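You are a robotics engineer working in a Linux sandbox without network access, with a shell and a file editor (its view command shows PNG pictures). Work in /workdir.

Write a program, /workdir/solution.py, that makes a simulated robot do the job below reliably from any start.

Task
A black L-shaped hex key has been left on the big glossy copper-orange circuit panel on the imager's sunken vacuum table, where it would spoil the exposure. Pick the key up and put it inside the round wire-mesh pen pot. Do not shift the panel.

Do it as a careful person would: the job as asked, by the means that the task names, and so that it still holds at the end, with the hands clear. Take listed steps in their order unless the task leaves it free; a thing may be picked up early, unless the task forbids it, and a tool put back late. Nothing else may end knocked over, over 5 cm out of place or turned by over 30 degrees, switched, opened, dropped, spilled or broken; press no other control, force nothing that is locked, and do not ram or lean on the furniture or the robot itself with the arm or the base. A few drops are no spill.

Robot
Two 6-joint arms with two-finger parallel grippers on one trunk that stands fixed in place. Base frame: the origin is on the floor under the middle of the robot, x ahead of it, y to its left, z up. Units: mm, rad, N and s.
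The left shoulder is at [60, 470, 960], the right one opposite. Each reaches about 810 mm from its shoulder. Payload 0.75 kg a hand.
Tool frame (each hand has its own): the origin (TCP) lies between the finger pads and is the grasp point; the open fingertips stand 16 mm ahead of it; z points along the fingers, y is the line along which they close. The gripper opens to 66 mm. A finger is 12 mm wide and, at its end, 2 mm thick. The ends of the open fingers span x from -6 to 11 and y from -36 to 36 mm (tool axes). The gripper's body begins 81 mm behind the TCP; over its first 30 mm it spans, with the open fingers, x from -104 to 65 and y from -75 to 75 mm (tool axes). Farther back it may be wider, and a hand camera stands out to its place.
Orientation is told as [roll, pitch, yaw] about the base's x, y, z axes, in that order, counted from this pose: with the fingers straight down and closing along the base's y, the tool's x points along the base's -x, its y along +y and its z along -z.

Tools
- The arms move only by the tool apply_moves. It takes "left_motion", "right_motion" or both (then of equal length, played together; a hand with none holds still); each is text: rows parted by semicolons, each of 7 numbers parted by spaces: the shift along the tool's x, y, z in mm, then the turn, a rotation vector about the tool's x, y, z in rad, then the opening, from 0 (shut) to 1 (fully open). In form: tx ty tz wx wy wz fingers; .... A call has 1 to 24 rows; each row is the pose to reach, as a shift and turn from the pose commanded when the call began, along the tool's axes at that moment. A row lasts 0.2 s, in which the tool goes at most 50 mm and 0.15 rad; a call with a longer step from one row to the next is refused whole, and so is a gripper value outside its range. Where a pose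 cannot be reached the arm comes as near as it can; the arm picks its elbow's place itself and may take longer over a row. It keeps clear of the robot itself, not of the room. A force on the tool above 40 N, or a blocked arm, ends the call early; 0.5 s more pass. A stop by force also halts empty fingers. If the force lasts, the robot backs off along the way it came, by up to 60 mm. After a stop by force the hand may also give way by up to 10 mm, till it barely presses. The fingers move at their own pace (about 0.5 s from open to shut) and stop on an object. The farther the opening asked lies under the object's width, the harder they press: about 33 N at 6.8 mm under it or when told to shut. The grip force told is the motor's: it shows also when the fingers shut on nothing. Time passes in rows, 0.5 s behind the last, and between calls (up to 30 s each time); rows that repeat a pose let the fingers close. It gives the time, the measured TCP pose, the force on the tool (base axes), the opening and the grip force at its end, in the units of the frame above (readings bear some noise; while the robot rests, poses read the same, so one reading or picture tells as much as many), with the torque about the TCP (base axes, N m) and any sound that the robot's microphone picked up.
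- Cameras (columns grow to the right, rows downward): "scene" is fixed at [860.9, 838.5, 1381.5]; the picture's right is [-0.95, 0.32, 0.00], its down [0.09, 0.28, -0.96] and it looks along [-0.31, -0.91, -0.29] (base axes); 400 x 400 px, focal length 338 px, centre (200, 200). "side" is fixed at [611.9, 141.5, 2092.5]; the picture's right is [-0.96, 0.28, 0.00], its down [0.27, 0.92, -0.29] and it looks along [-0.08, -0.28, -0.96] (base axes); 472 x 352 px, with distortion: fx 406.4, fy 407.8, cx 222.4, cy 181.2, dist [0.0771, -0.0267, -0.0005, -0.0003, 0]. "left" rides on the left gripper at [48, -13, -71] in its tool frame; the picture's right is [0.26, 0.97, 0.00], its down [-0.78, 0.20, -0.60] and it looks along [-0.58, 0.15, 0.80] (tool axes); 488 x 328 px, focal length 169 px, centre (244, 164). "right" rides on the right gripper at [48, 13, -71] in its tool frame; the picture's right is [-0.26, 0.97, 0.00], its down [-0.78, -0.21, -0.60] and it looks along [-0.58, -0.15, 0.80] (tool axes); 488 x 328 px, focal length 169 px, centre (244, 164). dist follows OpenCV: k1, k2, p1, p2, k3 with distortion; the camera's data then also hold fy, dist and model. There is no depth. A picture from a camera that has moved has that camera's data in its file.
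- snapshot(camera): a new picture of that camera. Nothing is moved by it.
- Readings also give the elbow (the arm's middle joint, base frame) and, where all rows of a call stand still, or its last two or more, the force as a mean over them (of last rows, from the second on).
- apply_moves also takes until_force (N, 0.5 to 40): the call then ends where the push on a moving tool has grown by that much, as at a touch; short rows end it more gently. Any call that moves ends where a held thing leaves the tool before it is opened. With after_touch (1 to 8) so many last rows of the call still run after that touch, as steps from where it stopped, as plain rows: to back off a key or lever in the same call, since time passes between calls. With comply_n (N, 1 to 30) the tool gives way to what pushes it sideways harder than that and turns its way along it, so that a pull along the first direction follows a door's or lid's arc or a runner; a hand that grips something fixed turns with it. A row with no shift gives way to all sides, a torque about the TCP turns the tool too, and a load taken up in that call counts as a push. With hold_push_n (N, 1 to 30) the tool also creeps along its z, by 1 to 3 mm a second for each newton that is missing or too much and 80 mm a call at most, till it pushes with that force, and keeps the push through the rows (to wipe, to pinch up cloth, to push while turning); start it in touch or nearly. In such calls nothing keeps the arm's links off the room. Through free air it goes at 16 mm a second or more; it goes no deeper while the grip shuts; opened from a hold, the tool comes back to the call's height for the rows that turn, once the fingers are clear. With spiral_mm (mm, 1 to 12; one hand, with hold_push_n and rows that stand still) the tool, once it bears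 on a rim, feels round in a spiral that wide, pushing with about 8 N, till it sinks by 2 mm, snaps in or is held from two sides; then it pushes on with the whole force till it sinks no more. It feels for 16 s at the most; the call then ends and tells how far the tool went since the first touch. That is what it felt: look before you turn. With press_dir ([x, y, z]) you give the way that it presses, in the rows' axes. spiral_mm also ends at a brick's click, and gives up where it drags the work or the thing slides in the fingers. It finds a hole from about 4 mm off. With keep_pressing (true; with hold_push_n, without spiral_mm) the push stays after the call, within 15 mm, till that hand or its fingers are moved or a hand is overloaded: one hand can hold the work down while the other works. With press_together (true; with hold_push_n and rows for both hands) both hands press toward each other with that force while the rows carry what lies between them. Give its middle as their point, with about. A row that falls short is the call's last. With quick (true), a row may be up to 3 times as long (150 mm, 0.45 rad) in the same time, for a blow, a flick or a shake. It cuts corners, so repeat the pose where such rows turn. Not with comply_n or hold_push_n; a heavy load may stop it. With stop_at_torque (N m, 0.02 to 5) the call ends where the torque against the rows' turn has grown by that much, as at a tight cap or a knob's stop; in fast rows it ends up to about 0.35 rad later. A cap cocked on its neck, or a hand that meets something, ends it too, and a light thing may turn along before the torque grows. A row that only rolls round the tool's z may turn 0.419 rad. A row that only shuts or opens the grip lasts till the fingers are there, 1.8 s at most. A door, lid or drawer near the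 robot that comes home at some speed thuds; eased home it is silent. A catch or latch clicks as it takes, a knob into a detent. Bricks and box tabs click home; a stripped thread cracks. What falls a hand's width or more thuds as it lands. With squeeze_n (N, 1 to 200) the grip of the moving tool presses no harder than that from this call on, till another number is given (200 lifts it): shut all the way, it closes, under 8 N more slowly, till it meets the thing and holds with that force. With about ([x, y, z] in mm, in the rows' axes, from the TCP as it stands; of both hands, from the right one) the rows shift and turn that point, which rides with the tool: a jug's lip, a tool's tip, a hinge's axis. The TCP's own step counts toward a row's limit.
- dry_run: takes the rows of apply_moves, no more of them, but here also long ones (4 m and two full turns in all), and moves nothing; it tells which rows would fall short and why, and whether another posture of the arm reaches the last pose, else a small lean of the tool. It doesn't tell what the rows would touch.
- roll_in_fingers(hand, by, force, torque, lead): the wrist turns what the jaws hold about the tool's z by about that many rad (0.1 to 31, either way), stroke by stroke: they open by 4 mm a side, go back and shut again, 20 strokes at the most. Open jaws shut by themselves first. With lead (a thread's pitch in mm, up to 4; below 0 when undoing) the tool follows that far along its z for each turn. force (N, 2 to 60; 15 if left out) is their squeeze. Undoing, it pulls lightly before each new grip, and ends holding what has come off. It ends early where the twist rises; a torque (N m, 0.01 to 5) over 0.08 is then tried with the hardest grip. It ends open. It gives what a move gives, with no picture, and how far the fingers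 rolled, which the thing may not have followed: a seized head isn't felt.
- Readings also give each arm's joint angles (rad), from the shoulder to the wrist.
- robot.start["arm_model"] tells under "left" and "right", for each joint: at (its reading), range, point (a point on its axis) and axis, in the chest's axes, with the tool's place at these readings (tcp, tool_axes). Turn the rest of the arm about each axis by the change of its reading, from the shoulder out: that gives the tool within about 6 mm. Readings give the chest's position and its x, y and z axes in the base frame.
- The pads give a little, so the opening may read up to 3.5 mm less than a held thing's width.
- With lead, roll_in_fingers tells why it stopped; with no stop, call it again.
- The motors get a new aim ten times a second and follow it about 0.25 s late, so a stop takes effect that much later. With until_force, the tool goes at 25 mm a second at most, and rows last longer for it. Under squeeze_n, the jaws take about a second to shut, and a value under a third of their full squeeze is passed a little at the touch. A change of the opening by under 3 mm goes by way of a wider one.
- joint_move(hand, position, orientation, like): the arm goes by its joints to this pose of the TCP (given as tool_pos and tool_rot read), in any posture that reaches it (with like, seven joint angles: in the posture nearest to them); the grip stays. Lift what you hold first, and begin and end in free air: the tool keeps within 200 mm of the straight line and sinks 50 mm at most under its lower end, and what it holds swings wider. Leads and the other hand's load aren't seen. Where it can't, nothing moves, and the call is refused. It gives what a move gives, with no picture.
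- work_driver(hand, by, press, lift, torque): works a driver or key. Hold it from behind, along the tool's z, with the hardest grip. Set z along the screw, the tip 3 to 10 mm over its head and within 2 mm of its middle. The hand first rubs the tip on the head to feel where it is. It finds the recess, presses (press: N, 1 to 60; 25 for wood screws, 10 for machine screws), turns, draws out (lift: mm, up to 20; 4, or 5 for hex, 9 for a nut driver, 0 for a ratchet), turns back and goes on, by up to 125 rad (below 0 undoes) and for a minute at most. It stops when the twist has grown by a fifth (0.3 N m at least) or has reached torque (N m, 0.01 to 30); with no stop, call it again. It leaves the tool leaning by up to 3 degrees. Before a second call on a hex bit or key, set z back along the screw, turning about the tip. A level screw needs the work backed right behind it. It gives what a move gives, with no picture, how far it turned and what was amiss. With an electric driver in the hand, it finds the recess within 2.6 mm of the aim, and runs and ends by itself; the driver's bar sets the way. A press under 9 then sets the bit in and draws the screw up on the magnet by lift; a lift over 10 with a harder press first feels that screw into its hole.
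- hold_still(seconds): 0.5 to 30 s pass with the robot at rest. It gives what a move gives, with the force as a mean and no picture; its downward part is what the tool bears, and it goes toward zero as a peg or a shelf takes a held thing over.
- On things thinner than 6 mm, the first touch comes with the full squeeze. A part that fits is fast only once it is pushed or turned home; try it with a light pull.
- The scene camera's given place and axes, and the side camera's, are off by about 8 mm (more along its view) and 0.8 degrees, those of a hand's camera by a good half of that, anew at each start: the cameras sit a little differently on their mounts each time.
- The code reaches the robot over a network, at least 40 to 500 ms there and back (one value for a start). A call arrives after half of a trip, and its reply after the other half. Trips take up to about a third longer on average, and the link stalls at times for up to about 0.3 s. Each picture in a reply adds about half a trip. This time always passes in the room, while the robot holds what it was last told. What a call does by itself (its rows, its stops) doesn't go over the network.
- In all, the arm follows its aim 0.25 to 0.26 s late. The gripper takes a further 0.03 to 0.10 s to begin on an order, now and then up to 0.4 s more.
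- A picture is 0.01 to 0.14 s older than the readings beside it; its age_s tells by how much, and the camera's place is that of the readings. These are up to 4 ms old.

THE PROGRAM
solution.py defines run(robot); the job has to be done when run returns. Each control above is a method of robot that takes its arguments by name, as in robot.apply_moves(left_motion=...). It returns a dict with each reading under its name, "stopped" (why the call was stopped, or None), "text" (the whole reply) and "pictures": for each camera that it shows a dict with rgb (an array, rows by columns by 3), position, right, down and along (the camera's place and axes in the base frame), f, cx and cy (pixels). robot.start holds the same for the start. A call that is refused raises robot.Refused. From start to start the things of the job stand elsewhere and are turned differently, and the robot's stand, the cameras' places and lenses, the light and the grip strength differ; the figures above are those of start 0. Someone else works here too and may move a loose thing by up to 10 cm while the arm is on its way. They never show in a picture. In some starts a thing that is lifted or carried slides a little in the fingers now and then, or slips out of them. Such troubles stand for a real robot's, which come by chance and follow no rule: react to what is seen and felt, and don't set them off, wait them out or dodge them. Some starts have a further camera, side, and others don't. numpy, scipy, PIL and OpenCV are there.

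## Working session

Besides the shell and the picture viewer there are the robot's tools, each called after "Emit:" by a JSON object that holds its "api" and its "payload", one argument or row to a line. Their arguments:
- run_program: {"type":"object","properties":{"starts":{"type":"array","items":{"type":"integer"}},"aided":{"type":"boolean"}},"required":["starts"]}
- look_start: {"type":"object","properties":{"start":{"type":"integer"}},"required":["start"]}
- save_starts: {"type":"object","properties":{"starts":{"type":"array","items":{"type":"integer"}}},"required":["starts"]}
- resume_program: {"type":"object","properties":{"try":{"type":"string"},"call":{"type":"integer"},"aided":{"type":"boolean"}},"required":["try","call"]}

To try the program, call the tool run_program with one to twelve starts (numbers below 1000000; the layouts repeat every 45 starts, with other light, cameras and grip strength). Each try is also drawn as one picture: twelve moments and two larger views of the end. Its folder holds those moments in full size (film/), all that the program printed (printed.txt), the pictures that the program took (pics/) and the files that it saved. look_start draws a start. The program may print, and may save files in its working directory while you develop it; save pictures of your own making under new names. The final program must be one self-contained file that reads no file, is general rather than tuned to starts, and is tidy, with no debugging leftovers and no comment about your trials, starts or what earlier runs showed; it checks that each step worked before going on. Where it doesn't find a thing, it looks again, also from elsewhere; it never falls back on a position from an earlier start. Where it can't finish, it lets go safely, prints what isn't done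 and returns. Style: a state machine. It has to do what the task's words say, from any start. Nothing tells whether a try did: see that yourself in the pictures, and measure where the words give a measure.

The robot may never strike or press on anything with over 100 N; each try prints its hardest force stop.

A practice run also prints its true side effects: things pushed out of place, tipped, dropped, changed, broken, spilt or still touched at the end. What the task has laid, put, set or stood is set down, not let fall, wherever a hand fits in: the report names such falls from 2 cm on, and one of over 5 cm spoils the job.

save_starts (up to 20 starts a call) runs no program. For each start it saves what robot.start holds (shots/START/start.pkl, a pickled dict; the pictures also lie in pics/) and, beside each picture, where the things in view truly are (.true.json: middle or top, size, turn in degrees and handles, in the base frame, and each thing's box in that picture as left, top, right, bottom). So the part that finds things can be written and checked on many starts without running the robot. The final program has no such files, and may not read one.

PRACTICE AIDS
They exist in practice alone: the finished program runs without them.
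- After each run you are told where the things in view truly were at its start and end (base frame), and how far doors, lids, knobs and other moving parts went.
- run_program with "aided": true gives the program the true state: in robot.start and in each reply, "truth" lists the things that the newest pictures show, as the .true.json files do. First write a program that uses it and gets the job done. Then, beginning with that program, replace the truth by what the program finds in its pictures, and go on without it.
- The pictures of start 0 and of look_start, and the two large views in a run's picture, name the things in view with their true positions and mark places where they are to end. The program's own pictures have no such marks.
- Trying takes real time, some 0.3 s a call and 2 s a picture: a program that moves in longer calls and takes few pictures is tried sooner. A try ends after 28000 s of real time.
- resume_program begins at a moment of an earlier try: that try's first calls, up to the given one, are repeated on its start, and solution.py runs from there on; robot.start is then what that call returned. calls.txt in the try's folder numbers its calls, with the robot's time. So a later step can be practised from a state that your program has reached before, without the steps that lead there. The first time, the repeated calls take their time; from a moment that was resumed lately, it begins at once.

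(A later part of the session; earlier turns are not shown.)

```bash
cd /workdir && grep -n "RIM_SEEN" -r src/ && cat b.sh f.sh && wc -l src/*.py && awk 'length>108 {print FILENAME": "FNR": "length}' src/p*.py
```

```text
src/p4_job.py:5:RIM_SEEN = 0.27                         # the least contrast of the rim round the fingers
src/p4_job.py:365:        if pot.score < RIM_SEEN:
cd /workdir; cat src/p1_vision.py src/p2_arm.py src/p3_plan.py src/p4_job.py src/dev.py > solution.py; python3 -c "import ast;ast.parse(open('/workdir/solution.py').read())"
cd /workdir; cat src/p1_vision.py src/p2_arm.py src/p3_plan.py src/p4_job.py > solution.py
   73 src/dev.py
   47 src/e1.py
   11 src/e2.py
   11 src/e3.py
   10 src/e4.py
   44 src/e5.py
  509 src/p1_vision.py
  169 src/p2_arm.py
  321 src/p3_plan.py
  447 src/p4_job.py
 1642 total
```

```bash
cd /workdir && cat src/p4_job.py
```

```text
# ---------------------------------------------------------------------------- the job

RIM_SEEN = 0.27                         # the least contrast of the rim round the fingers
KEY_AREA = 90                           # the least that the key covers of the pot's floor
MAX_STEPS, MAX_SETBACKS = 80, 8


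class GiveUp(Exception):
    """The job cannot be finished."""


def apart(one, other):
    return np.linalg.norm((one.middle - other.middle)[:2])


class Job:
    """The state machine. Each state does one step, checks it and returns the next state."""

    def __init__(self, robot):
        self.robot = robot
        self.arms = [Arm(robot, name) for name in HANDS]
        self.fixed_cameras = [name for name in robot.start["pictures"] if name not in HANDS]
        self.yaw = room_yaw(View(robot.start["pictures"]["scene"]))
        self.overviews = []
        self.counter = self.pot = self.key = None
        self.lead = None                # where to look for the key first
        self.fallen = False             # whether it may have come to rest other than flat
        self.confirmed = False          # whether a new search found it where it had seemed lost
        self.grasp = self.laid = None   # the planned grasp, and where it will lay the key
        self.gripped = None             # the key's points, from the fingertips in tool axes
        self.swing = 0.0                # how far it has since swung in the fingers
        self.insertion = self.sighting = None
        self.missed_pot = False         # whether the pot has been missed with this grip
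        self.setbacks, self.trouble = 0, None

    @property
    def holder(self):
        return next((arm for arm in self.arms if arm.holding), None)

    @property
    def load(self):
        return swung(self.gripped, self.swing)

    def nearest_arm(self, point):
        return min(self.arms, key=lambda arm: np.linalg.norm(arm.shoulder - point))

    # ---- moving

    def travel(self, arm, tip, axes, width=FULL_WIDTH):
        """Takes a hand to a pose, with the other one out of its way."""
        for other in self.arms:
            if other is not arm:
                self.park(other)
        self.fly(arm, np.array(tip, float), axes, width)

    @staticmethod
    def fly(arm, tip, axes, width=FULL_WIDTH):
        """Takes a hand to a pose, over everything on the station. Empty fingers open to width."""
        for place in way_up(arm, arm.aim, arm.tilt @ arm.aim_axes, SAFE_Z + KEY_LONG * arm.holding):
            arm.move(place, None, 22)
        if not arm.holding:
            arm.opening = width / FULL_WIDTH
        way = way_up(arm, tip, axes, SAFE_Z)[::-1] + [tip]
        for place in way:
            arm.move(place, axes, 40 if place is way[0] and not arm.holding else 22)

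    def park(self, arm):
        home = arm.shoulder + [240, 0, 200]
        if np.linalg.norm(arm.aim - home) > 40:
            self.fly(arm, home, leaning(0, 0))

    @staticmethod
    def settle(arm, tip, axes, rounds=2):
        """Moves until the fingertips themselves, not only their aim, are over the place."""
        arm.move(tip, axes, 15)
        for _ in range(rounds):
            miss = (tip - arm.tip) * [1, 1, 0]
            if np.linalg.norm(miss) > 2:
                arm.move(arm.aim + miss.clip(-8, 8), None, 10)

    @staticmethod
    def rise(arm, height):
        """Raises the fingertips to a height; the soft arm hangs well under a rising aim."""
        for extra in (15, 3, 3):
            if arm.tip[2] < height - 4:
                goal = arm.aim[2] + height - arm.tip[2] + extra
                for place in way_up(arm, arm.aim, arm.tilt @ arm.aim_axes, goal):
                    arm.move(place, None, 10)

    @staticmethod
    def touch_down(arm, tip, doubt):
        """Lowers the hand until something bears it, then takes the weight off.

        The joints' friction also stalls the hand for a step or two, but without the force
        growing. Gives the aim at which the hand pressed.
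        """
        drift = (arm.aim - arm.tip).clip(-4, 4) * [1, 1, 0]
        arm.move(tip + drift + UP * 12, None, 8)
        heights, free = [np.inf] * 3 + [arm.tip[2]], []
        while arm.aim[2] > tip[2] - doubt - 25 and heights[-1] > tip[2] - doubt:
            miss = ((tip - arm.tip) * [0.5, 0.5, 0]).clip(-1.5, 1.5) * (heights[-1] > tip[2] + 8)
            arm.move(arm.aim + miss - UP * 2.5, None, 5)
            heights.append(arm.tip[2])
            if heights[-2] - heights[-1] > 1.5:
                free.append(arm.support)
            borne = free and arm.support > np.median(free) + 2.7 and heights[-3] - heights[-1] < 1
            if borne or heights[-5] - heights[-1] < 0.8:
                pressing = arm.aim
                arm.move(pressing + UP * 0.9 * max(heights[-1] - pressing[2], 5), None, 5)
                return pressing
        raise Blocked("nothing bears the hand where a surface should be")

    @staticmethod
    def close_in(arm, pressing):
        """Brings resting fingers up to the key just off the panel, so as not to drag that."""
        rest, resting = arm.tip, arm.aim
        while arm.tip[2] < rest[2] + 0.5 and arm.aim[2] < resting[2] + 30:
            drift = ((rest - arm.tip) * [0.5, 0.5, 0]).clip(-1.5, 1.5)
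            arm.move(arm.aim + drift + UP * 2, None, 5)
        arm.set_opening(SNUG_WIDTH)
        arm.move(pressing + UP * 2, None, 4)
        arm.move(resting, None, 5)

    def set_down(self, laid):
        """Lays the held key flat on the surface, lets go and lifts the hand."""
        arm = self.holder
        tip, axes = self.grasp.pose(laid)
        self.rise(arm, CARRY_Z)
        arm.move(np.r_[tip[:2], arm.aim[2]], axes, 15)
        arm.look(self.yaw)
        arm.move(np.r_[tip[:2], CARRY_Z], axes, 12)
        self.touch_down(arm, tip, 16)
        arm.holding, self.key, self.lead = False, laid, laid.middle
        arm.set_opening(20)
        self.rise(arm, CARRY_Z)

    def return_key(self):
        tip, axes = self.grasp.pose(self.key)
        self.fly(self.holder, np.r_[tip[:2], CARRY_Z], axes)
        self.set_down(self.key)

    # ---- looking

    def look_at(self, point, swing, steep):
        """A hand camera's view of the point, or None where no hand gets to see it."""
        arm = self.holder or self.nearest_arm(point)
        pose = viewing_pose(arm, point, swing, steep)
        if pose is None:
            return None
        self.travel(arm, *pose)
        return arm.look(self.yaw)

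    def places_to_look(self, lead, search):
        """The last known place, then what the wide views suggest, then the whole workspace.

        Likely places are looked at twice: aslant, then steeply, which sees behind edges.
        """
        if lead is not None:
            yield from ((lead, False), (lead, True))
        views = [View(self.robot.snapshot(camera=name)["pictures"][name]) for name in self.fixed_cameras]
        views += self.overviews * (lead is None)
        likely = list(likeliest_places([thing for view in views for thing in search(view, REACHABLE)]))
        scan = list(ground_grid(REACHABLE, 170, COUNTER_Z)[1:, 1:].reshape(-1, 3) - [85, 85, 0])
        middle = lead if lead is not None else likely[0] if likely else scan[0]
        scan.sort(key=lambda point: np.linalg.norm(point - middle))
        yield from ((point, steep) for steep in (False, True) for point in likely[:3])
        yield from ((point, True) for point in scan)

    def seek(self, lead, search, earlier=()):
        """Looks at one place after another until a find is clear, in one view or in several."""
        earlier = list(earlier)
        for point, steep in self.places_to_look(lead, search):
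            for swing in (0.0, 0.5, -0.3):
                view = self.look_at(point, swing - 0.5 * steep, steep)
                finds = search(view, box_around(point, 160)) if view else []
                finds = [find for find in finds if find.score > FAINT]
                for find in finds:
                    backing = sum(other.score - FAINT for other in earlier if apart(find, other) < 20)
                    if find.score + backing > SURE:
                        return find
                earlier += finds
                if not finds or finds[0].score < SEEN:
                    break
                point = finds[0].middle
        return None

    def keys_in(self, view, box):
        return search_key(view, box, self.counter, self.fallen)

    def refit_key(self, view, shift):
        """The key in a new view: where it was, unless it shows better somewhere near."""
        key = fit_key(view, self.key, shift, 7.0)
        if self.fallen:
            key = best_posture(view, key, self.counter)
        if key.score < SEEN:
            for other in self.keys_in(view, box_around(key.middle, 160))[:1]:
                lost, elsewhere = key.score < FAINT, apart(other, key) > 20
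                if other.score > SEEN and lost and not elsewhere or other.score > SURE and elsewhere:
                    return other
        return key

    def key_has_moved(self, key):
        return key.side != self.key.side or np.abs(key.points() - self.key.points()).max() > 22

    # ---- states

    def survey(self):
        """Each hand's camera looks over its half of the station."""
        self.overviews = []
        for arm in self.arms:
            for x, z, lean in ((300, 1150, 0), (460, 1130, 18)):
                self.travel(arm, [x, arm.sign * 190, z], leaning(0, np.radians(lean)))
                self.overviews.append(arm.look(self.yaw))
        self.counter = Counter(self.overviews)
        return self.find_pot

    def find_pot(self):
        """Finds the pot, or makes sure that it still stands where it was."""
        pot = self.seek(self.pot and self.pot.middle, search_pot, [self.pot] if self.pot else [])
        if pot is None:
            raise GiveUp("the pen pot was not found")
        self.pot = pot
        if self.holder:
            return self.sight_pot
        return self.choose_grasp if self.key else self.find_key

    def find_key(self):
        key = self.seek(self.lead, self.keys_in)
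        if key is None:
            raise GiveUp("the hex key was not found")
        self.confirmed = self.key is not None and not self.key_has_moved(key)
        self.key, self.lead = key, key.middle
        return self.choose_grasp

    def choose_grasp(self):
        """Takes the key for the pot if it lies right for that; else plans to lay it so."""
        taker, self.insertion = self.nearest_arm(self.pot.base), None
        if self.counter.margin(self.key.middle) > 0:
            for self.grasp in upright_grasps(taker):
                if self.grasp.comfort(self.key, self.pot, self.counter) > 0.15:
                    return self.approach
        grasps = lifting_grasps(self.arms, self.key)
        for next_hand in (taker, None):
            plan = plan_relay(grasps, self.key, next_hand, self.pot, self.counter)
            if plan is not None:
                self.grasp, self.laid = plan
                return self.approach
        raise Blocked("no hand can take the key where it lies")

    def approach(self):
        """Steers the open fingers in by sight."""
        grasp, arm = self.grasp, self.grasp.arm
        self.travel(arm, grasp.stations(self.key)[0], grasp.pose(self.key)[1], GRASP_WIDTH)
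        for step, shift in enumerate((8, 3, 3)):
            if step:
                self.settle(arm, grasp.stations(self.key)[1], grasp.pose(self.key)[1], 1)
            key = self.refit_key(arm.look(self.yaw), shift)
            moved = self.key_has_moved(key)
            if key.score < (SEEN if moved else FAINT):
                if not self.confirmed:
                    return self.find_key
                if moved:
                    continue
            self.key, self.lead = key, key.middle
            if moved:
                return self.choose_grasp
            if not key.gauged:
                self.key = replace(key, level=key.bend[2] - KEY_RADIUS, gauged=True)
        return self.pinch

    def pinch(self):
        """Sets the fingertips on the surface on both sides of the key and closes them."""
        grasp, arm = self.grasp, self.grasp.arm
        tip, axes = grasp.pose(self.key)
        self.settle(arm, np.r_[tip[:2], arm.aim[2] - 8], axes, 1)
        pressing = self.touch_down(arm, tip, 14)
        if abs(arm.tip[2] - self.key.bend[2]) > 8:
            self.key = replace(self.key, bend=np.r_[self.key.bend[:2], arm.tip[2]],
                               level=arm.tip[2] - KEY_RADIUS)
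            return self.approach
        key = self.refit_key(arm.look(self.yaw), 2)
        if key.score > SEEN and self.key_has_moved(key):
            self.key, self.lead = key, key.middle
            self.rise(arm, CARRY_Z)
            return self.choose_grasp
        if self.counter.level(self.key.middle) < COUNTER_Z:
            self.close_in(arm, pressing)
        arm.set_opening(0)
        if not EMPTY_WIDTH < arm.width < 3 * KEY_RADIUS:
            raise Blocked("the fingers did not close on the key")
        self.key, self.grasp = grasp.gripped(self.key), replace(grasp, skew=0.0)
        self.gripped, self.swing = (self.key.points() - tip) @ axes, 0.0
        arm.holding, self.fallen = True, self.key.side == 0
        self.confirmed = self.missed_pot = False
        self.rise(arm, CARRY_Z)
        return self.carry_to_pot if grasp.upright else self.lay_down

    def lay_down(self):
        """Lays the key on the counter and checks that it lies there."""
        arm = self.holder
        self.set_down(self.laid)
        arm.move(self.grasp.stations(self.key)[0], None, 20)
        key = self.refit_key(arm.look(self.yaw), 6)
        if key.score < SEEN:
            return self.find_key
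        self.key, self.lead = key, key.middle
        return self.find_pot

    def plan_for_pot(self):
        """Plans the way into the pot, and gives the pose from which to sight it."""
        self.insertion = plan_insertion(self.holder, self.load, self.pot, self.counter)
        if self.insertion is None:
            raise GiveUp("the hand cannot reach into the pot")
        return sighting_place(self.holder, self.insertion[0], self.load, self.pot), self.insertion[0]

    def after_miss(self, retry):
        """The pot is tried for twice with one grip; then the key is gripped afresh."""
        missed_before, self.missed_pot = self.missed_pot, True
        return self.put_back if missed_before else retry

    def carry_to_pot(self):
        """Turns the key upright and brings it to just short of the pot."""
        arm = self.holder
        arm.play(carrying_way(arm, self.load, *self.plan_for_pot(), self.pot, self.counter))
        return self.sight_pot

    def sight_pot(self):
        """Measures the pot from the hand that holds the key."""
        arm = self.holder
        place, axes = self.plan_for_pot()
        self.rise(arm, place[2] - 10)
        arm.move(np.r_[place[:2], max(place[2], arm.aim[2])], axes, 15)
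        self.sighting = arm.look(self.yaw)
        found = search_pot(self.sighting, box_around(self.pot.base, 130))
        if not found or found[0].score < FAINT:
            return self.after_miss(self.find_pot)
        moved = apart(found[0], self.pot) > 25
        self.pot = found[0]
        return self.sight_pot if moved else self.sight_load

    def sight_load(self):
        """Brings the key over the pot and checks that it hangs as the plan takes it to."""
        arm, above = self.holder, self.insertion[0]
        self.settle(arm, np.r_[over_mouth(above, self.load, self.pot, 0)[:2], arm.aim[2]], above, 0)
        view = arm.look(self.yaw)
        view.position, view.axes = arm.mount - TIP, arm.camera_axes
        view.green = np.maximum(view.green, self.sighting.green)    # dark only what rides along
        swing = swing_in_fingers(view, self.gripped)
        if abs(swing - self.swing) < 0.12:
            return self.stand_in_pot
        self.swing = swing
        return self.sight_pot

    def stand_in_pot(self):
        """Lowers the key's short leg through the mouth to the floor, and lets go."""
        arm, pot = self.holder, self.pot
        above, inside = self.insertion
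        likely = swung(self.gripped, max(self.swing, 0.1))      # a slight swing does not show
        self.settle(arm, over_mouth(above, likely, pot, 20), above)
        self.settle(arm, over_mouth(above, likely, pot, -15), above, 1)
        self.settle(arm, pot.base + stand_offset(inside, self.load)[0] + UP * 30, inside, 1)
        pot = fit_rim(arm.look(self.yaw), pot)
        if pot.score < RIM_SEEN:
            return self.after_miss(self.sight_pot)
        self.touch_down(arm, pot.base + stand_offset(arm.axes, self.load)[0], 20)
        arm.holding, self.lead, self.fallen = False, pot.base, True
        arm.set_opening(RELEASE_WIDTH)
        self.rise(arm, pot.mouth[2] + 50)
        return self.check

    def check(self):
        """Looks down into the pot for the key."""
        arm, above = self.grasp.arm, self.insertion[0]
        over_pot = over_mouth(above, self.load, self.pot, 10)
        for place in (over_pot, (over_pot + sighting_place(arm, above, self.load, self.pot)) / 2):
            self.travel(arm, place, above)
            view = arm.look(self.yaw)
            for pot in search_pot(view, box_around(self.pot.base, 130))[:1]:
                shows = pot.score > FAINT or apart(pot, self.pot) < 20
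                if shows and key_in_pot(view, pot) > KEY_AREA:
                    return None
        return self.find_key

    def put_back(self):
        """Lays the key where it was taken, to be gripped afresh."""
        self.return_key()
        self.count_setback("the key missed the pot's mouth", 4)
        return self.find_pot

    def recover(self):
        """After a slip or a blocked move: frees the hands and takes the job up again."""
        for arm in self.arms:
            if not arm.holding and arm.opening * FULL_WIDTH < RELEASE_WIDTH:
                arm.set_opening(max(arm.width + 6, RELEASE_WIDTH))
            self.rise(arm, CARRY_Z)
        self.count_setback(self.trouble)
        if self.holder:
            return self.sight_pot if self.grasp.upright else self.lay_down
        if self.pot is None:
            return self.survey
        by_pot = self.insertion is not None and self.pot.gap(self.lead[None]) < 60
        return self.check if by_pot else self.find_key

    # ---- running

    def count_setback(self, reason, weight=1):
        self.setbacks += weight
        if self.setbacks > MAX_SETBACKS:
            raise GiveUp(reason)

    def work(self):
        state = self.survey
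        for _ in range(MAX_STEPS):
            try:
                state = state()
            except Slipped:
                if self.holder:
                    self.lead = np.r_[self.holder.tip[:2], COUNTER_Z]
                    self.holder.holding, self.fallen = False, True
                state, self.trouble = self.recover, "the key keeps slipping from the fingers"
            except (Blocked, self.robot.Refused) as trouble:
                state, self.trouble = self.recover, str(trouble)
            if state is None:
                return
        raise GiveUp("the key would not go into the pot")

    def clear_hands(self):
        """Puts a key that is still held back where it was taken, and parks both arms."""
        if self.holder:
            self.return_key()
        for arm in self.arms:
            self.park(arm)


def run(robot):
    job = Job(robot)
    try:
        job.work()
        print("The hex key stands in the pen pot.")
    except GiveUp as reason:
        print("Not done: the hex key is not in the pen pot; %s." % reason)
    try:
        job.clear_hands()
    except (Blocked, Slipped, robot.Refused) as trouble:
        print("Not done: the arms are not parked. %s" % trouble)
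```

```bash
cd /workdir && sed -i 's/^RIM_SEEN = 0.27 /RIM_SEEN = 0.35 /' src/p4_job.py && cat src/p1_vision.py
```

```text
"""Moves the hex key from the circuit panel into the mesh pen pot.

The key is longer than the pot is wide, and often no single arm reaches both. So one
hand lifts the key off the panel and lays it on the counter; the hand nearer to the pot
takes it by the end of its long leg, turns it upright and stands it in the pot.

Units are mm, rad, N and s, in the robot's base frame.
"""
from copy import copy
from dataclasses import dataclass, replace

import cv2
import numpy as np
from scipy.ndimage import gaussian_filter1d
from scipy.optimize import least_squares
from scipy.spatial.transform import Rotation, Slerp

UP = np.array([0.0, 0.0, 1.0])
HANDS = ("left", "right")

# The station and its things. Heights are first guesses that sight and touch correct.
PANEL_Z, COUNTER_Z = 874.0, 900.0
KEY_LONG, KEY_SHORT, KEY_RADIUS = 92.8, 34.8, 3.2      # legs from the bend's middle
UPRIGHT_GRIP = KEY_LONG - 15                           # where the key is held for the pot
POT_RADIUS, POT_HEIGHT, POT_FLOOR = 39.0, 97.0, 3.0
WORKSPACE = (180.0, 900.0, -620.0, 620.0)              # x from, x to, y from, y to
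REACHABLE = (220.0, 830.0, -500.0, 530.0)
SURE, SEEN, FAINT = 0.6, 0.42, 0.28                    # scores of a fit, for key and pot alike

# The gripper, in tool axes. TIP lies between the fingertips' corners on the camera's side.
TIP = np.array([9.0, 0.0, 16.0])
FULL_WIDTH = 66.0
FINGER = np.array([[9, 0, 16], [-3, 0, 16], [9, 2, 16], [-3, 2, 16],
                   [16, 0, -50], [-11, 0, -50], [16, 36, -50], [-11, 36, -50]], float)
CARRIAGE = np.array([[x, y, z] for x in (-40, 16) for y in (0, 40) for z in (-40, -81)], float)
BODY = np.array([[x, y, z] for x in (-104, -50, 10, 65) for y in (-75, -25, 25, 75)
                 for z in (-81, -111)]
                + [[x, y, z] for x in (-45, 45) for y in (-45, 45) for z in (-155, -200, -240)], float)


def unit(v):
    return v / np.linalg.norm(v, axis=-1, keepdims=True)


def turn(rotvec):
    return Rotation.from_rotvec(rotvec).as_matrix()


def rotvec(matrix):
    return Rotation.from_matrix(matrix).as_rotvec()


def heading(angle):
    angle = np.asarray(angle, float)
    return np.stack([np.cos(angle), np.sin(angle), np.zeros_like(angle)], -1)


def sample(image, uv):
    """Bilinear values of an image at pixel positions; NaN outside it."""
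    flat = np.nan_to_num(uv.reshape(-1, 2), nan=-9.0).clip(-9, 9999).astype(np.float32)
    count = len(flat)
    grid = np.resize(flat, (-(-count // 1000), 1000, 2))
    values = cv2.remap(image, grid, None, cv2.INTER_LINEAR, borderValue=np.nan)
    return values.ravel()[:count].reshape(uv.shape[:-1])


def climb(score, mean, spread, rounds=9, batch=900):
    """Maximises score(parameter rows, blur) by the cross-entropy method, coarse to fine."""
    rng = np.random.default_rng(0)
    cov = spread.T @ spread
    for step in range(rounds):
        rows = rng.multivariate_normal(mean, cov, batch)
        rows[0] = mean
        values = score(rows, max(0.0, 1.0 - step / (rounds - 3)))
        elite = rows[np.argsort(-values)[:batch // 16]]
        mean, cov = elite.mean(0), 1.2 * np.cov(elite.T) + 0.05 * cov
    return mean


# ---------------------------------------------------------------------------- cameras

class View:
    """A picture with its camera. Pixels that show the hand's own fingers are NaN."""

    def __init__(self, picture):
        self.rgb = picture["rgb"].astype(np.float32)
        self.position = np.array(picture["position"], float)
        axes = np.stack([picture["right"], picture["down"], picture["along"]], 1)
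        self.axes = Rotation.from_matrix(axes).as_matrix()
        self.focal = np.array([picture["f"], picture.get("fy", picture["f"])], float)
        self.centre = np.array([picture["cx"], picture["cy"]], float) - 0.5
        self.dist = np.array(picture.get("dist", np.zeros(5)), float)
        self.shade = np.log(cv2.GaussianBlur(self.rgb.sum(2), (0, 0), 0.6) + 20)
        self.red = np.log(cv2.GaussianBlur(self.rgb[..., 0] + 0.1 * self.rgb[..., 1], (0, 0), 0.6) + 20)
        self.edges = np.hypot(cv2.Sobel(self.red, -1, 1, 0), cv2.Sobel(self.red, -1, 0, 1)) / 8
        self.green = cv2.GaussianBlur(self.rgb[..., 1], (0, 0), 1.0)
        self.grain = cv2.GaussianBlur(abs(self.shade - cv2.medianBlur(self.shade, 5)), (0, 0), 1.2)
        self.hidden = np.zeros(self.shade.shape, bool)

    def project(self, points):
        v = (np.asarray(points, float) - self.position) @ self.axes
        depth = np.where(v[..., 2] > 5, v[..., 2], np.nan)
        x, y = v[..., 0] / depth, v[..., 1] / depth
        if self.dist.any():
            k1, k2, p1, p2, k3 = self.dist
            r2 = np.where(x * x + y * y < 1.5, x * x + y * y, np.nan)
            gain = 1 + r2 * (k1 + r2 * (k2 + r2 * k3))
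            x, y = (x * gain + 2 * p1 * x * y + p2 * (r2 + 2 * x * x),
                    y * gain + p1 * (r2 + 2 * y * y) + 2 * p2 * x * y)
        return np.stack([x, y], -1) * self.focal + self.centre

    def rays(self, uv):
        xy = (np.asarray(uv, float) - self.centre) / self.focal
        if self.dist.any():
            xy = cv2.undistortPoints(xy[:, None], np.eye(3), self.dist)[:, 0]
        return unit(np.c_[xy, np.ones(len(xy))]) @ self.axes.T

    def silhouette(self, solid):
        """The pixels that the convex solid with these corners covers."""
        uv = self.project(solid)
        uv = uv[np.isfinite(uv).all(1)].clip(-9999, 9999).round().astype(np.int32)
        mask = np.zeros(self.shade.shape, np.uint8)
        if len(uv):
            cv2.fillConvexPoly(mask, cv2.convexHull(uv), 1)
        return cv2.dilate(mask, np.ones((5, 5), np.uint8)) > 0

    def hide(self, solid):
        self.hidden |= self.silhouette(solid)
        for image in (self.shade, self.red, self.edges, self.green, self.grain):
            image[self.hidden] = np.nan

    def edge_planes(self):
        """Normals of the planes through the camera and each straight edge, and edge lengths."""
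        grey = self.rgb[..., :2].mean(2).astype(np.uint8)
        found = cv2.createLineSegmentDetector(cv2.LSD_REFINE_STD).detect(grey)[0]
        ends = np.zeros((0, 2, 2)) if found is None else found.reshape(-1, 2, 2)
        length = np.linalg.norm(ends[:, 1] - ends[:, 0], axis=1)
        column, row = ends.mean(1).astype(int).T
        keep = (length > 14) & ~self.hidden[row, column]
        if not keep.any():
            return np.zeros((0, 3)), length[keep]
        return unit(np.cross(self.rays(ends[keep, 0]), self.rays(ends[keep, 1]))), length[keep]


def room_yaw(view):
    """The direction of the room's walls and furniture, within a quarter turn."""
    normals, length = view.edge_planes()
    angles = np.radians(np.arange(-45, 45, 0.25))
    miss = np.minimum(np.abs(heading(angles) @ normals.T),
                      np.abs(heading(angles + np.pi / 2) @ normals.T))
    return angles[(np.minimum(length, 80) * np.exp(-0.5 * (miss / 0.02) ** 2)).sum(1).argmax()]


def tilt_error(view, yaw, doubt):
    """The turn that lines the picture's straight edges up with the room's three axes.

    Wherever the edges leave it open, it is held back by its expected size, doubt.
    """
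    normals, length = view.edge_planes()
    room = turn(UP * yaw)
    normals = normals @ room
    noise = np.hypot(0.004, 0.35 / length)
    steps = np.linspace(-2.7, 2.7, 13) * doubt
    grid = np.stack(np.meshgrid(steps, steps, steps), -1).reshape(-1, 3)
    miss = np.abs(turn(grid) @ normals.T).min(1)
    votes = (np.minimum(length, 80) * np.exp(-0.5 * (miss / np.hypot(noise, 0.012)) ** 2)).sum(1)
    error = turn(grid[(votes - 20 * (grid ** 2).sum(1) / doubt ** 2).argmax()])
    for step in range(12):
        turned = normals @ error.T
        axis = np.abs(turned).argmin(1)
        miss = turned[np.arange(len(turned)), axis]
        slope = np.cross(turned, np.eye(3)[axis])
        scale = np.hypot(noise, 0.012 * 0.6 ** step)
        weight = 1 / (scale * (1 + (miss / scale / 1.5) ** 2)) ** 2
        matrix = (slope.T * weight) @ slope + np.eye(3) / doubt ** 2
        pull = slope.T @ (weight * miss) + rotvec(error) / doubt ** 2
        error = turn(-np.linalg.solve(matrix, pull)) @ error
    return room @ error @ room.T


def mount_from_fingertips(view):
    """The camera's true place in tool axes, from the open fingertips, or None.

    The view's camera has to be given in tool axes.
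    """
    tips = np.array([TIP + [0, side * FULL_WIDTH / 2, 0] for side in (-1, 1)])
    steps = np.arange(-26, 26.1, 0.5)
    shifts = np.stack(np.meshgrid(steps, steps), -1)
    seen = []
    for tip, side in zip(tips, (-1, 1)):
        apex = view.project(tip)
        edges = unit(view.project(tip + np.array([[-5, 0, 0], [1, 5 * side, -10]])) - apex)
        fit = 1.0
        for edge, other in (edges, edges[::-1]):
            out = np.array([-edge[1], edge[0]])
            out *= -1.2 * np.sign(out @ other)
            spots = apex + shifts + edge * np.arange(2, 11, 1.5)[:, None, None, None]
            step = sample(view.shade, spots + out) - sample(view.shade, spots - out)
            fit = fit * np.tanh(step / 0.8).mean(0).clip(0)
        if np.nanmax(fit) < 0.2:
            return None
        seen.append(apex + shifts.reshape(-1, 2)[np.nanargmax(fit)])
    result = least_squares(lambda d: (view.project(tips - d) - seen).ravel(), np.zeros(3))
    if np.abs(result.fun).max() > 1.5 or np.linalg.norm(result.x) > 20:
        return None
    return view.position + result.x


def ground_grid(box, cell, z):
    x, y = np.meshgrid(np.arange(box[0], box[1], cell), np.arange(box[2], box[3], cell),
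                       indexing="ij")
    return np.stack([x, y, np.full_like(x, z)], -1)


def box_around(point, reach):
    return (point[0] - reach, point[0] + reach, point[1] - reach, point[1] + reach)


def peaks(score, count, spacing):
    """Indices of the highest separate peaks of a map."""
    score = np.nan_to_num(score, nan=-9.0).astype(np.float32)
    top = cv2.dilate(score, np.ones((2 * spacing + 1,) * 2, np.uint8))
    spots = np.argwhere((score >= top) & (score > 0))
    return [tuple(spot) for spot in spots[np.argsort(-score[tuple(spots.T)])[:count]]]


# ---------------------------------------------------------------------------- the key

@dataclass
class Key:
    """A resting key: its bend, its long leg's yaw, and the side its short leg is on.

    Side 0 is a key that has landed on a flat of its long leg, with the short leg straight up.
    """
    bend: np.ndarray
    yaw: float
    side: int
    level: float = COUNTER_Z    # of the surface that it is taken to lie on
    gauged: bool = False        # whether the hand that is to take it has measured that level
    score: float = 0.0

    @property
    def long_way(self):
        return heading(self.yaw)

    @property
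    def short_way(self):
        return heading(self.yaw + np.pi / 2) * self.side + UP * (self.side == 0)

    @property
    def middle(self):
        return self.bend + self.long_way * 45 + self.short_way * [10, 10, 0]

    def points(self):
        legs = np.vstack([np.linspace(0, KEY_LONG, 6)[:, None] * self.long_way,
                          np.linspace(17, KEY_SHORT, 2)[:, None] * self.short_way])
        return self.bend[..., None, :] + legs


def outline_contrast(view, bend, long_way, short_way, blur):
    """How much darker than its surroundings each part of the key's outline is.

    Takes rows of poses. Gives, for each, a value between -1 and 1 for both sides of each
    half of the long leg, both sides of the short leg, and the three ends (NaN if unseen).
    """
    def contrast(points, way, mode):
        ray = points - view.position
        pixel = np.linalg.norm(ray, axis=-1, keepdims=True) / view.focal[0]
        ray = unit(ray)
        if mode == "end":
            facing = (way * ray).sum(-1, keepdims=True)
            out, edge = unit(way - facing * ray), KEY_RADIUS * np.abs(facing)
        else:
            out, edge = mode * unit(np.cross(way, ray)), KEY_RADIUS
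        gap = pixel * (1.3 + 2.2 * blur)
        inner = edge - gap if mode == "end" else np.maximum(edge - gap, 0)
        step = (sample(view.red, view.project(points + out * (edge + gap)))
                - sample(view.red, view.project(points + out * inner)))
        values = 0.7 * np.tanh(step / 0.08) + 0.3 * np.tanh(step / 0.4)
        seen = np.isfinite(values).sum(1)
        return np.where(seen * 2 >= values.shape[1], np.nansum(values, 1) / seen.clip(1), np.nan)

    def along(way, start, stop, count):
        return bend[:, None] + way[:, None] * np.linspace(start, stop, count)[:, None]

    legs = ((long_way, 8, 48, 7), (long_way, 52, KEY_LONG - 2, 7), (short_way, 9, KEY_SHORT - 2, 6))
    parts = [contrast(along(*leg), leg[0][:, None], side) for leg in legs for side in (-1, 1)]
    for way, length in ((long_way, KEY_LONG), (short_way, KEY_SHORT), (-long_way, KEY_RADIUS)):
        parts.append(contrast(along(way, length, length, 1), way[:, None], "end"))
    return np.stack(parts, 1)


OUTLINE_WEIGHTS = np.array([1, 1, 1, 1, 1, 1, 0.8, 0.6, 0.6]) / 8.0


def key_score(view, key):
    """One figure for a fit: a key shows all its parts and ends, and lies in plain surroundings."""
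    parts = outline_contrast(view, key.bend[None], key.long_way[None], key.short_way[None], 0.0)[0]
    parts = np.nan_to_num(parts, nan=0.2)
    weakest_leg = parts[:6].reshape(3, 2).mean(1).min()
    u, v = np.meshgrid(np.arange(-30, 126, 3.0), np.arange(-63, 66, 3.0))
    away = np.minimum(np.hypot(u - u.clip(0, KEY_LONG), v),
                      np.hypot(u, v - v.clip(*sorted([0, KEY_SHORT * key.side]))))
    band = (10 < away) & (away < 28)
    around = key.bend + u[band, None] * key.long_way + v[band, None] * heading(key.yaw + np.pi / 2)
    clutter = np.nan_to_num(np.tanh(sample(view.edges, view.project(around)) / 0.15), nan=0.1).mean()
    return float(0.25 * parts[:6].mean() + 0.25 * weakest_leg + 0.5 * parts[6:].mean() - 1.3 * clutter)


def fit_key(view, guess, shift=5.0, height_doubt=4.0):
    """Refines a lying key's pose, its height too, on its outline in the picture."""
    height_doubt = 1.7 if guess.gauged else height_doubt

    def score(rows, blur):
        keys = Key(rows[:, :3], rows[:, 3], guess.side)
        parts = outline_contrast(view, keys.bend, keys.long_way, keys.short_way, blur)
        fit = np.nan_to_num(parts, nan=0.1) @ OUTLINE_WEIGHTS
        return fit - 0.004 * ((rows[:, 2] - KEY_RADIUS - guess.level) / height_doubt) ** 2

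    ray = guess.middle - view.position
    swing = np.r_[-45 * heading(guess.yaw + np.pi / 2), 1]
    spread = np.array([[shift, 0, 0, 0], [0, shift, 0, 0],
                       np.r_[ray / ray[2], 0] * min(height_doubt, shift), swing * 0.06])
    best = climb(score, np.r_[guess.bend, guess.yaw], spread)
    key = replace(guess, bend=best[:3], yaw=best[3])
    return replace(key, score=key_score(view, key))


def best_posture(view, key, counter):
    """The key, unless it fits clearly better with its short leg up instead of flat, or the reverse."""
    level, ray = float(counter.level(key.middle)), key.bend - view.position
    bend = key.bend + ray / ray[2] * (level + KEY_RADIUS - key.bend[2])
    others = [fit_key(view, Key(bend, key.yaw, side, level)) for side in ((0,) if key.side else (-1, 1))]
    other = max(others, key=lambda fit: fit.score)
    return other if other.score > max(key.score + (0.12 if key.side else 0.06), SEEN) else key


def search_key(view, box, counter, fallen, count=5):
    """Fits of the most key-like dark shapes that lie within the box, best first.

    Only a key that has fallen may have its short leg up.
    """
    cell = 2.0
    ground = ground_grid(box, cell, 0.0)
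    ground[..., 2] = counter.level(ground) + KEY_RADIUS
    uv = view.project(ground)
    red = np.nan_to_num(view.red, nan=0.0)
    pixel = np.linalg.norm(ground - view.position, axis=-1) / view.focal[0]
    dark = np.zeros(pixel.shape, np.float32)
    for size in (35, 21, 13, 7):
        disc = cv2.getStructuringElement(cv2.MORPH_ELLIPSE, (size, size))
        thin = np.where(view.hidden, np.nan, cv2.morphologyEx(red, cv2.MORPH_BLACKHAT, disc))
        dark = np.where((size == 35) | (13 / pixel < size), np.tanh(sample(thin, uv) / 0.15), dark)
    dark = np.nan_to_num(dark, nan=0.1).astype(np.float32)

    def mean_along(start, stop):
        kernel = np.zeros((61, 61), np.float32)
        a, b = (np.round((p[1::-1] / cell + 30) * 16).astype(int).tolist() for p in (start, stop))
        kernel = cv2.line(kernel.astype(np.uint8), a, b, 255, 1, cv2.LINE_AA, 4).astype(np.float32)
        return kernel / kernel.sum()

    best, pose = np.full(dark.shape, -9.0), np.zeros(dark.shape + (2,))
    for yaw in np.radians(np.arange(0, 360, 6)):
        u, v = heading(yaw), heading(yaw + np.pi / 2)
        bend = -45 * u

        def ridge(start, stop, across):
            flanks = sum(mean_along(start + s * across, stop + s * across) for s in (-12, 12))
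            return cv2.filter2D(dark, -1, mean_along(start, stop) - 0.5 * flanks)

        long_leg = np.minimum(ridge(bend, 0 * u, v), ridge(0 * u, 45 * u, v))
        beyond = cv2.filter2D(dark, -1, mean_along(54 * u, 59 * u) + mean_along(-59 * u, -55 * u))
        for side in (-1, 1):
            short_leg = ridge(bend + side * 10 * v, bend + side * 32 * v, u)
            value = long_leg + 0.5 * short_leg + np.minimum(long_leg, short_leg) - 0.3 * beyond
            better = value > best
            best[better], pose[better] = value[better], (yaw, side)
    keys = []
    for spot in peaks(best * (counter.from_brink(ground) > -8), count, 8):
        (yaw, side), middle = pose[spot], ground[spot]
        key = fit_key(view, Key(middle - 45 * heading(yaw), yaw, int(side), middle[2] - KEY_RADIUS))
        key = best_posture(view, key, counter) if fallen else key
        doubt = 0.15 * counter.at_bed_frame(key.points()) + 0.08 * (key.side == 0)
        keys.append(replace(key, score=key.score - doubt))
    return sorted(keys, key=lambda key: -key.score)


def swung(load, angle):
    """The points of a key held upright (tool axes), swung towards the line of the fingers."""
    grip = load[0] + unit(load[5] - load[0]) * UPRIGHT_GRIP
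    return grip + (load - grip) @ turn(np.multiply.outer(angle, [0, -1, 0]))


def swing_in_fingers(view, load):
    """How far (rad) the held key has swung. The view's camera has to be given in tool axes.

    As it was gripped, the fingers hide its short leg; once it has swung, that shows past them.
    """
    def green(points):
        return sample(view.green, view.project(points))

    angles = np.arange(0.15, 0.9, 0.015)
    bends, ends = (np.stack([swung(load, angles)[:, i] + [0, y, 0] for y in (-3, 0, 3)]) for i in (0, 7))
    leg, out = np.linspace(bends, ends, 11)[:10], unit(np.cross([0, 1, 0], bends - view.position))
    around = np.fmin.reduce([green(leg[-3:] + 7 * out).mean(0), green(leg[-3:] - 8 * out).mean(0),
                             green(ends + 5 * unit(ends - bends) + 1.5 * out)])
    within = green(leg + out)
    contrast = (around.clip(0, 140) + 20) / (np.fmax.reduce(within) + 20)
    contrast = np.nan_to_num(contrast * np.isfinite(within[-2:]).all(0)).max(0)
    return angles[contrast.argmax()] if contrast.max() > 1.35 else 0.0


# ---------------------------------------------------------------------------- the pot

@dataclass
class Pot:
    base: np.ndarray
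    score: float = 0.0

    @property
    def middle(self):
        return self.base + UP * POT_HEIGHT / 2

    @property
    def mouth(self):
        return self.base + UP * POT_HEIGHT

    def gap(self, points):
        """The least distance from the pot to each set of points."""
        x, y, z = np.moveaxis(points - self.mouth, -1, 0)
        return np.sqrt(((np.sqrt(x * x + y * y) - POT_RADIUS).clip(0) ** 2 + z.clip(0) ** 2).min(-1))


def seen_mean(values, share=0.6):
    """Row means over what is in view, diluted where less than this share is."""
    return np.nansum(values, -1) / np.isfinite(values).sum(-1).clip(share * values.shape[-1])


def pot_contrast(view, bases, blur, count, share=0.6):
    """For rows of places: how clearly the rim shows as a ring and the floor as a dark disc."""
    ways = heading(np.arange(count) * 2 * np.pi / count)
    results = []
    for height, radius in ((POT_HEIGHT, POT_RADIUS), (2.0, POT_RADIUS - 0.5)):
        ring = bases[:, None] + UP * height + ways * radius
        uv = view.project(ring)
        tangent = unit(view.project(ring + np.cross(UP, ways)) - uv)
        out = np.stack([-tangent[..., 1], tangent[..., 0]], -1)
        out *= np.sign((out * (view.project(ring + ways) - uv)).sum(-1, keepdims=True))
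        wire = 1.8 * view.focal[0] / np.linalg.norm(ring - view.position, axis=-1, keepdims=True)
        out *= wire + 1.3 + 2.0 * blur
        inner, middle, outer = (sample(view.shade, uv + s * out) for s in (-1, 0, 1))
        step = (inner + outer) / 2 - middle if height > 50 else outer - (inner + middle) / 2
        results.append(seen_mean(np.tanh(step / 0.3), share))
    return np.stack(results, 1)


def pot_score(view, bases, blur=0.0, count=48):
    """For rows of places: a pot shows a rim, a grainy wall and a dusky floor on a paler counter."""
    ways = heading(np.arange(count) * 2 * np.pi / count)
    wall = np.vstack([UP * height + ways * POT_RADIUS for height in (25, 50, 75)])
    grain = sample(view.grain, view.project(bases[:, None] + wall))
    disc = sample(view.green, view.project(bases[:, None] + np.vstack([ways * 14, ways * 28])))
    ray = view.position - bases
    near = heading(np.arctan2(ray[:, 1], ray[:, 0])[:, None] + np.linspace(-1.6, 1.6, count // 2))
    apron = sample(view.green, view.project(bases[:, None] + 56 * near))
    pale = np.nan_to_num(np.fmax.reduce(apron, 1), nan=228).clip(140)[:, None]
    return (pot_contrast(view, bases, blur, count) @ [0.6, 0.56]
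            + 0.46 * seen_mean(np.tanh(grain / 0.04))
            + 0.26 * seen_mean(np.tanh((apron - seen_mean(disc, 0.01)[:, None] - 30) / 30))
            + 0.28 * seen_mean(np.tanh((disc / pale - 0.18) / 0.08)) - 0.68)


def fit_pot(view, guess):
    def score(rows, blur):
        fit = pot_contrast(view, rows, blur, 60) @ [0.6, 0.4]
        return fit - 0.004 * ((rows[:, 2] - guess.base[2]) / 5) ** 2

    ray = guess.middle - view.position
    base = climb(score, guess.base, np.array([[6, 0, 0], [0, 6, 0], 5 * ray / ray[2]]), batch=500)
    return Pot(base, float(pot_score(view, base[None])[0]))


def fit_rim(view, guess):
    """The pot from the arcs of its rim that show round fingers in its mouth, scored by their contrast."""
    def score(rows, blur):
        strayed = (((rows - guess.base) / [25, 25, 15]) ** 2).sum(1)
        return pot_contrast(view, rows, 0.3 * blur, 90, 0.3)[:, 0] - 0.1 * strayed

    places = np.vstack([ground_grid(box_around(guess.base, 26), 2.0, guess.base[2] + dz).reshape(-1, 3)
                        for dz in (-5, 0, 5)])
    base = climb(score, places[score(places, 1.0).argmax()], np.diag([1.0, 1.0, 2.0]), batch=300)
    return Pot(base, float(pot_contrast(view, base[None], 0.0, 90, 0.2)[0, 0]))


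def search_pot(view, box, count=3):
    """Fits of the most pot-like shapes that stand on the counter, best first."""
    ground = ground_grid(box, 5.0, COUNTER_Z)
    score = np.array([pot_score(view, row, 0.6, 24) for row in ground])
    return sorted((fit_pot(view, Pot(ground[i])) for i in peaks(score, count, 6)),
                  key=lambda pot: -pot.score)


def key_in_pot(view, pot):
    """The area (square mm) of the pot's floor that something as black as the key covers."""
    floor = ground_grid(box_around(pot.base, POT_RADIUS), 1.0, pot.base[2] + POT_FLOOR)
    floor = floor[np.linalg.norm(floor - pot.base, axis=-1) < POT_RADIUS - 3]
    red = sample(view.red, view.project(floor))
    red = red[np.isfinite(red)]
    return int((red < np.median(red) - 0.35).sum()) if len(red) else 0
```

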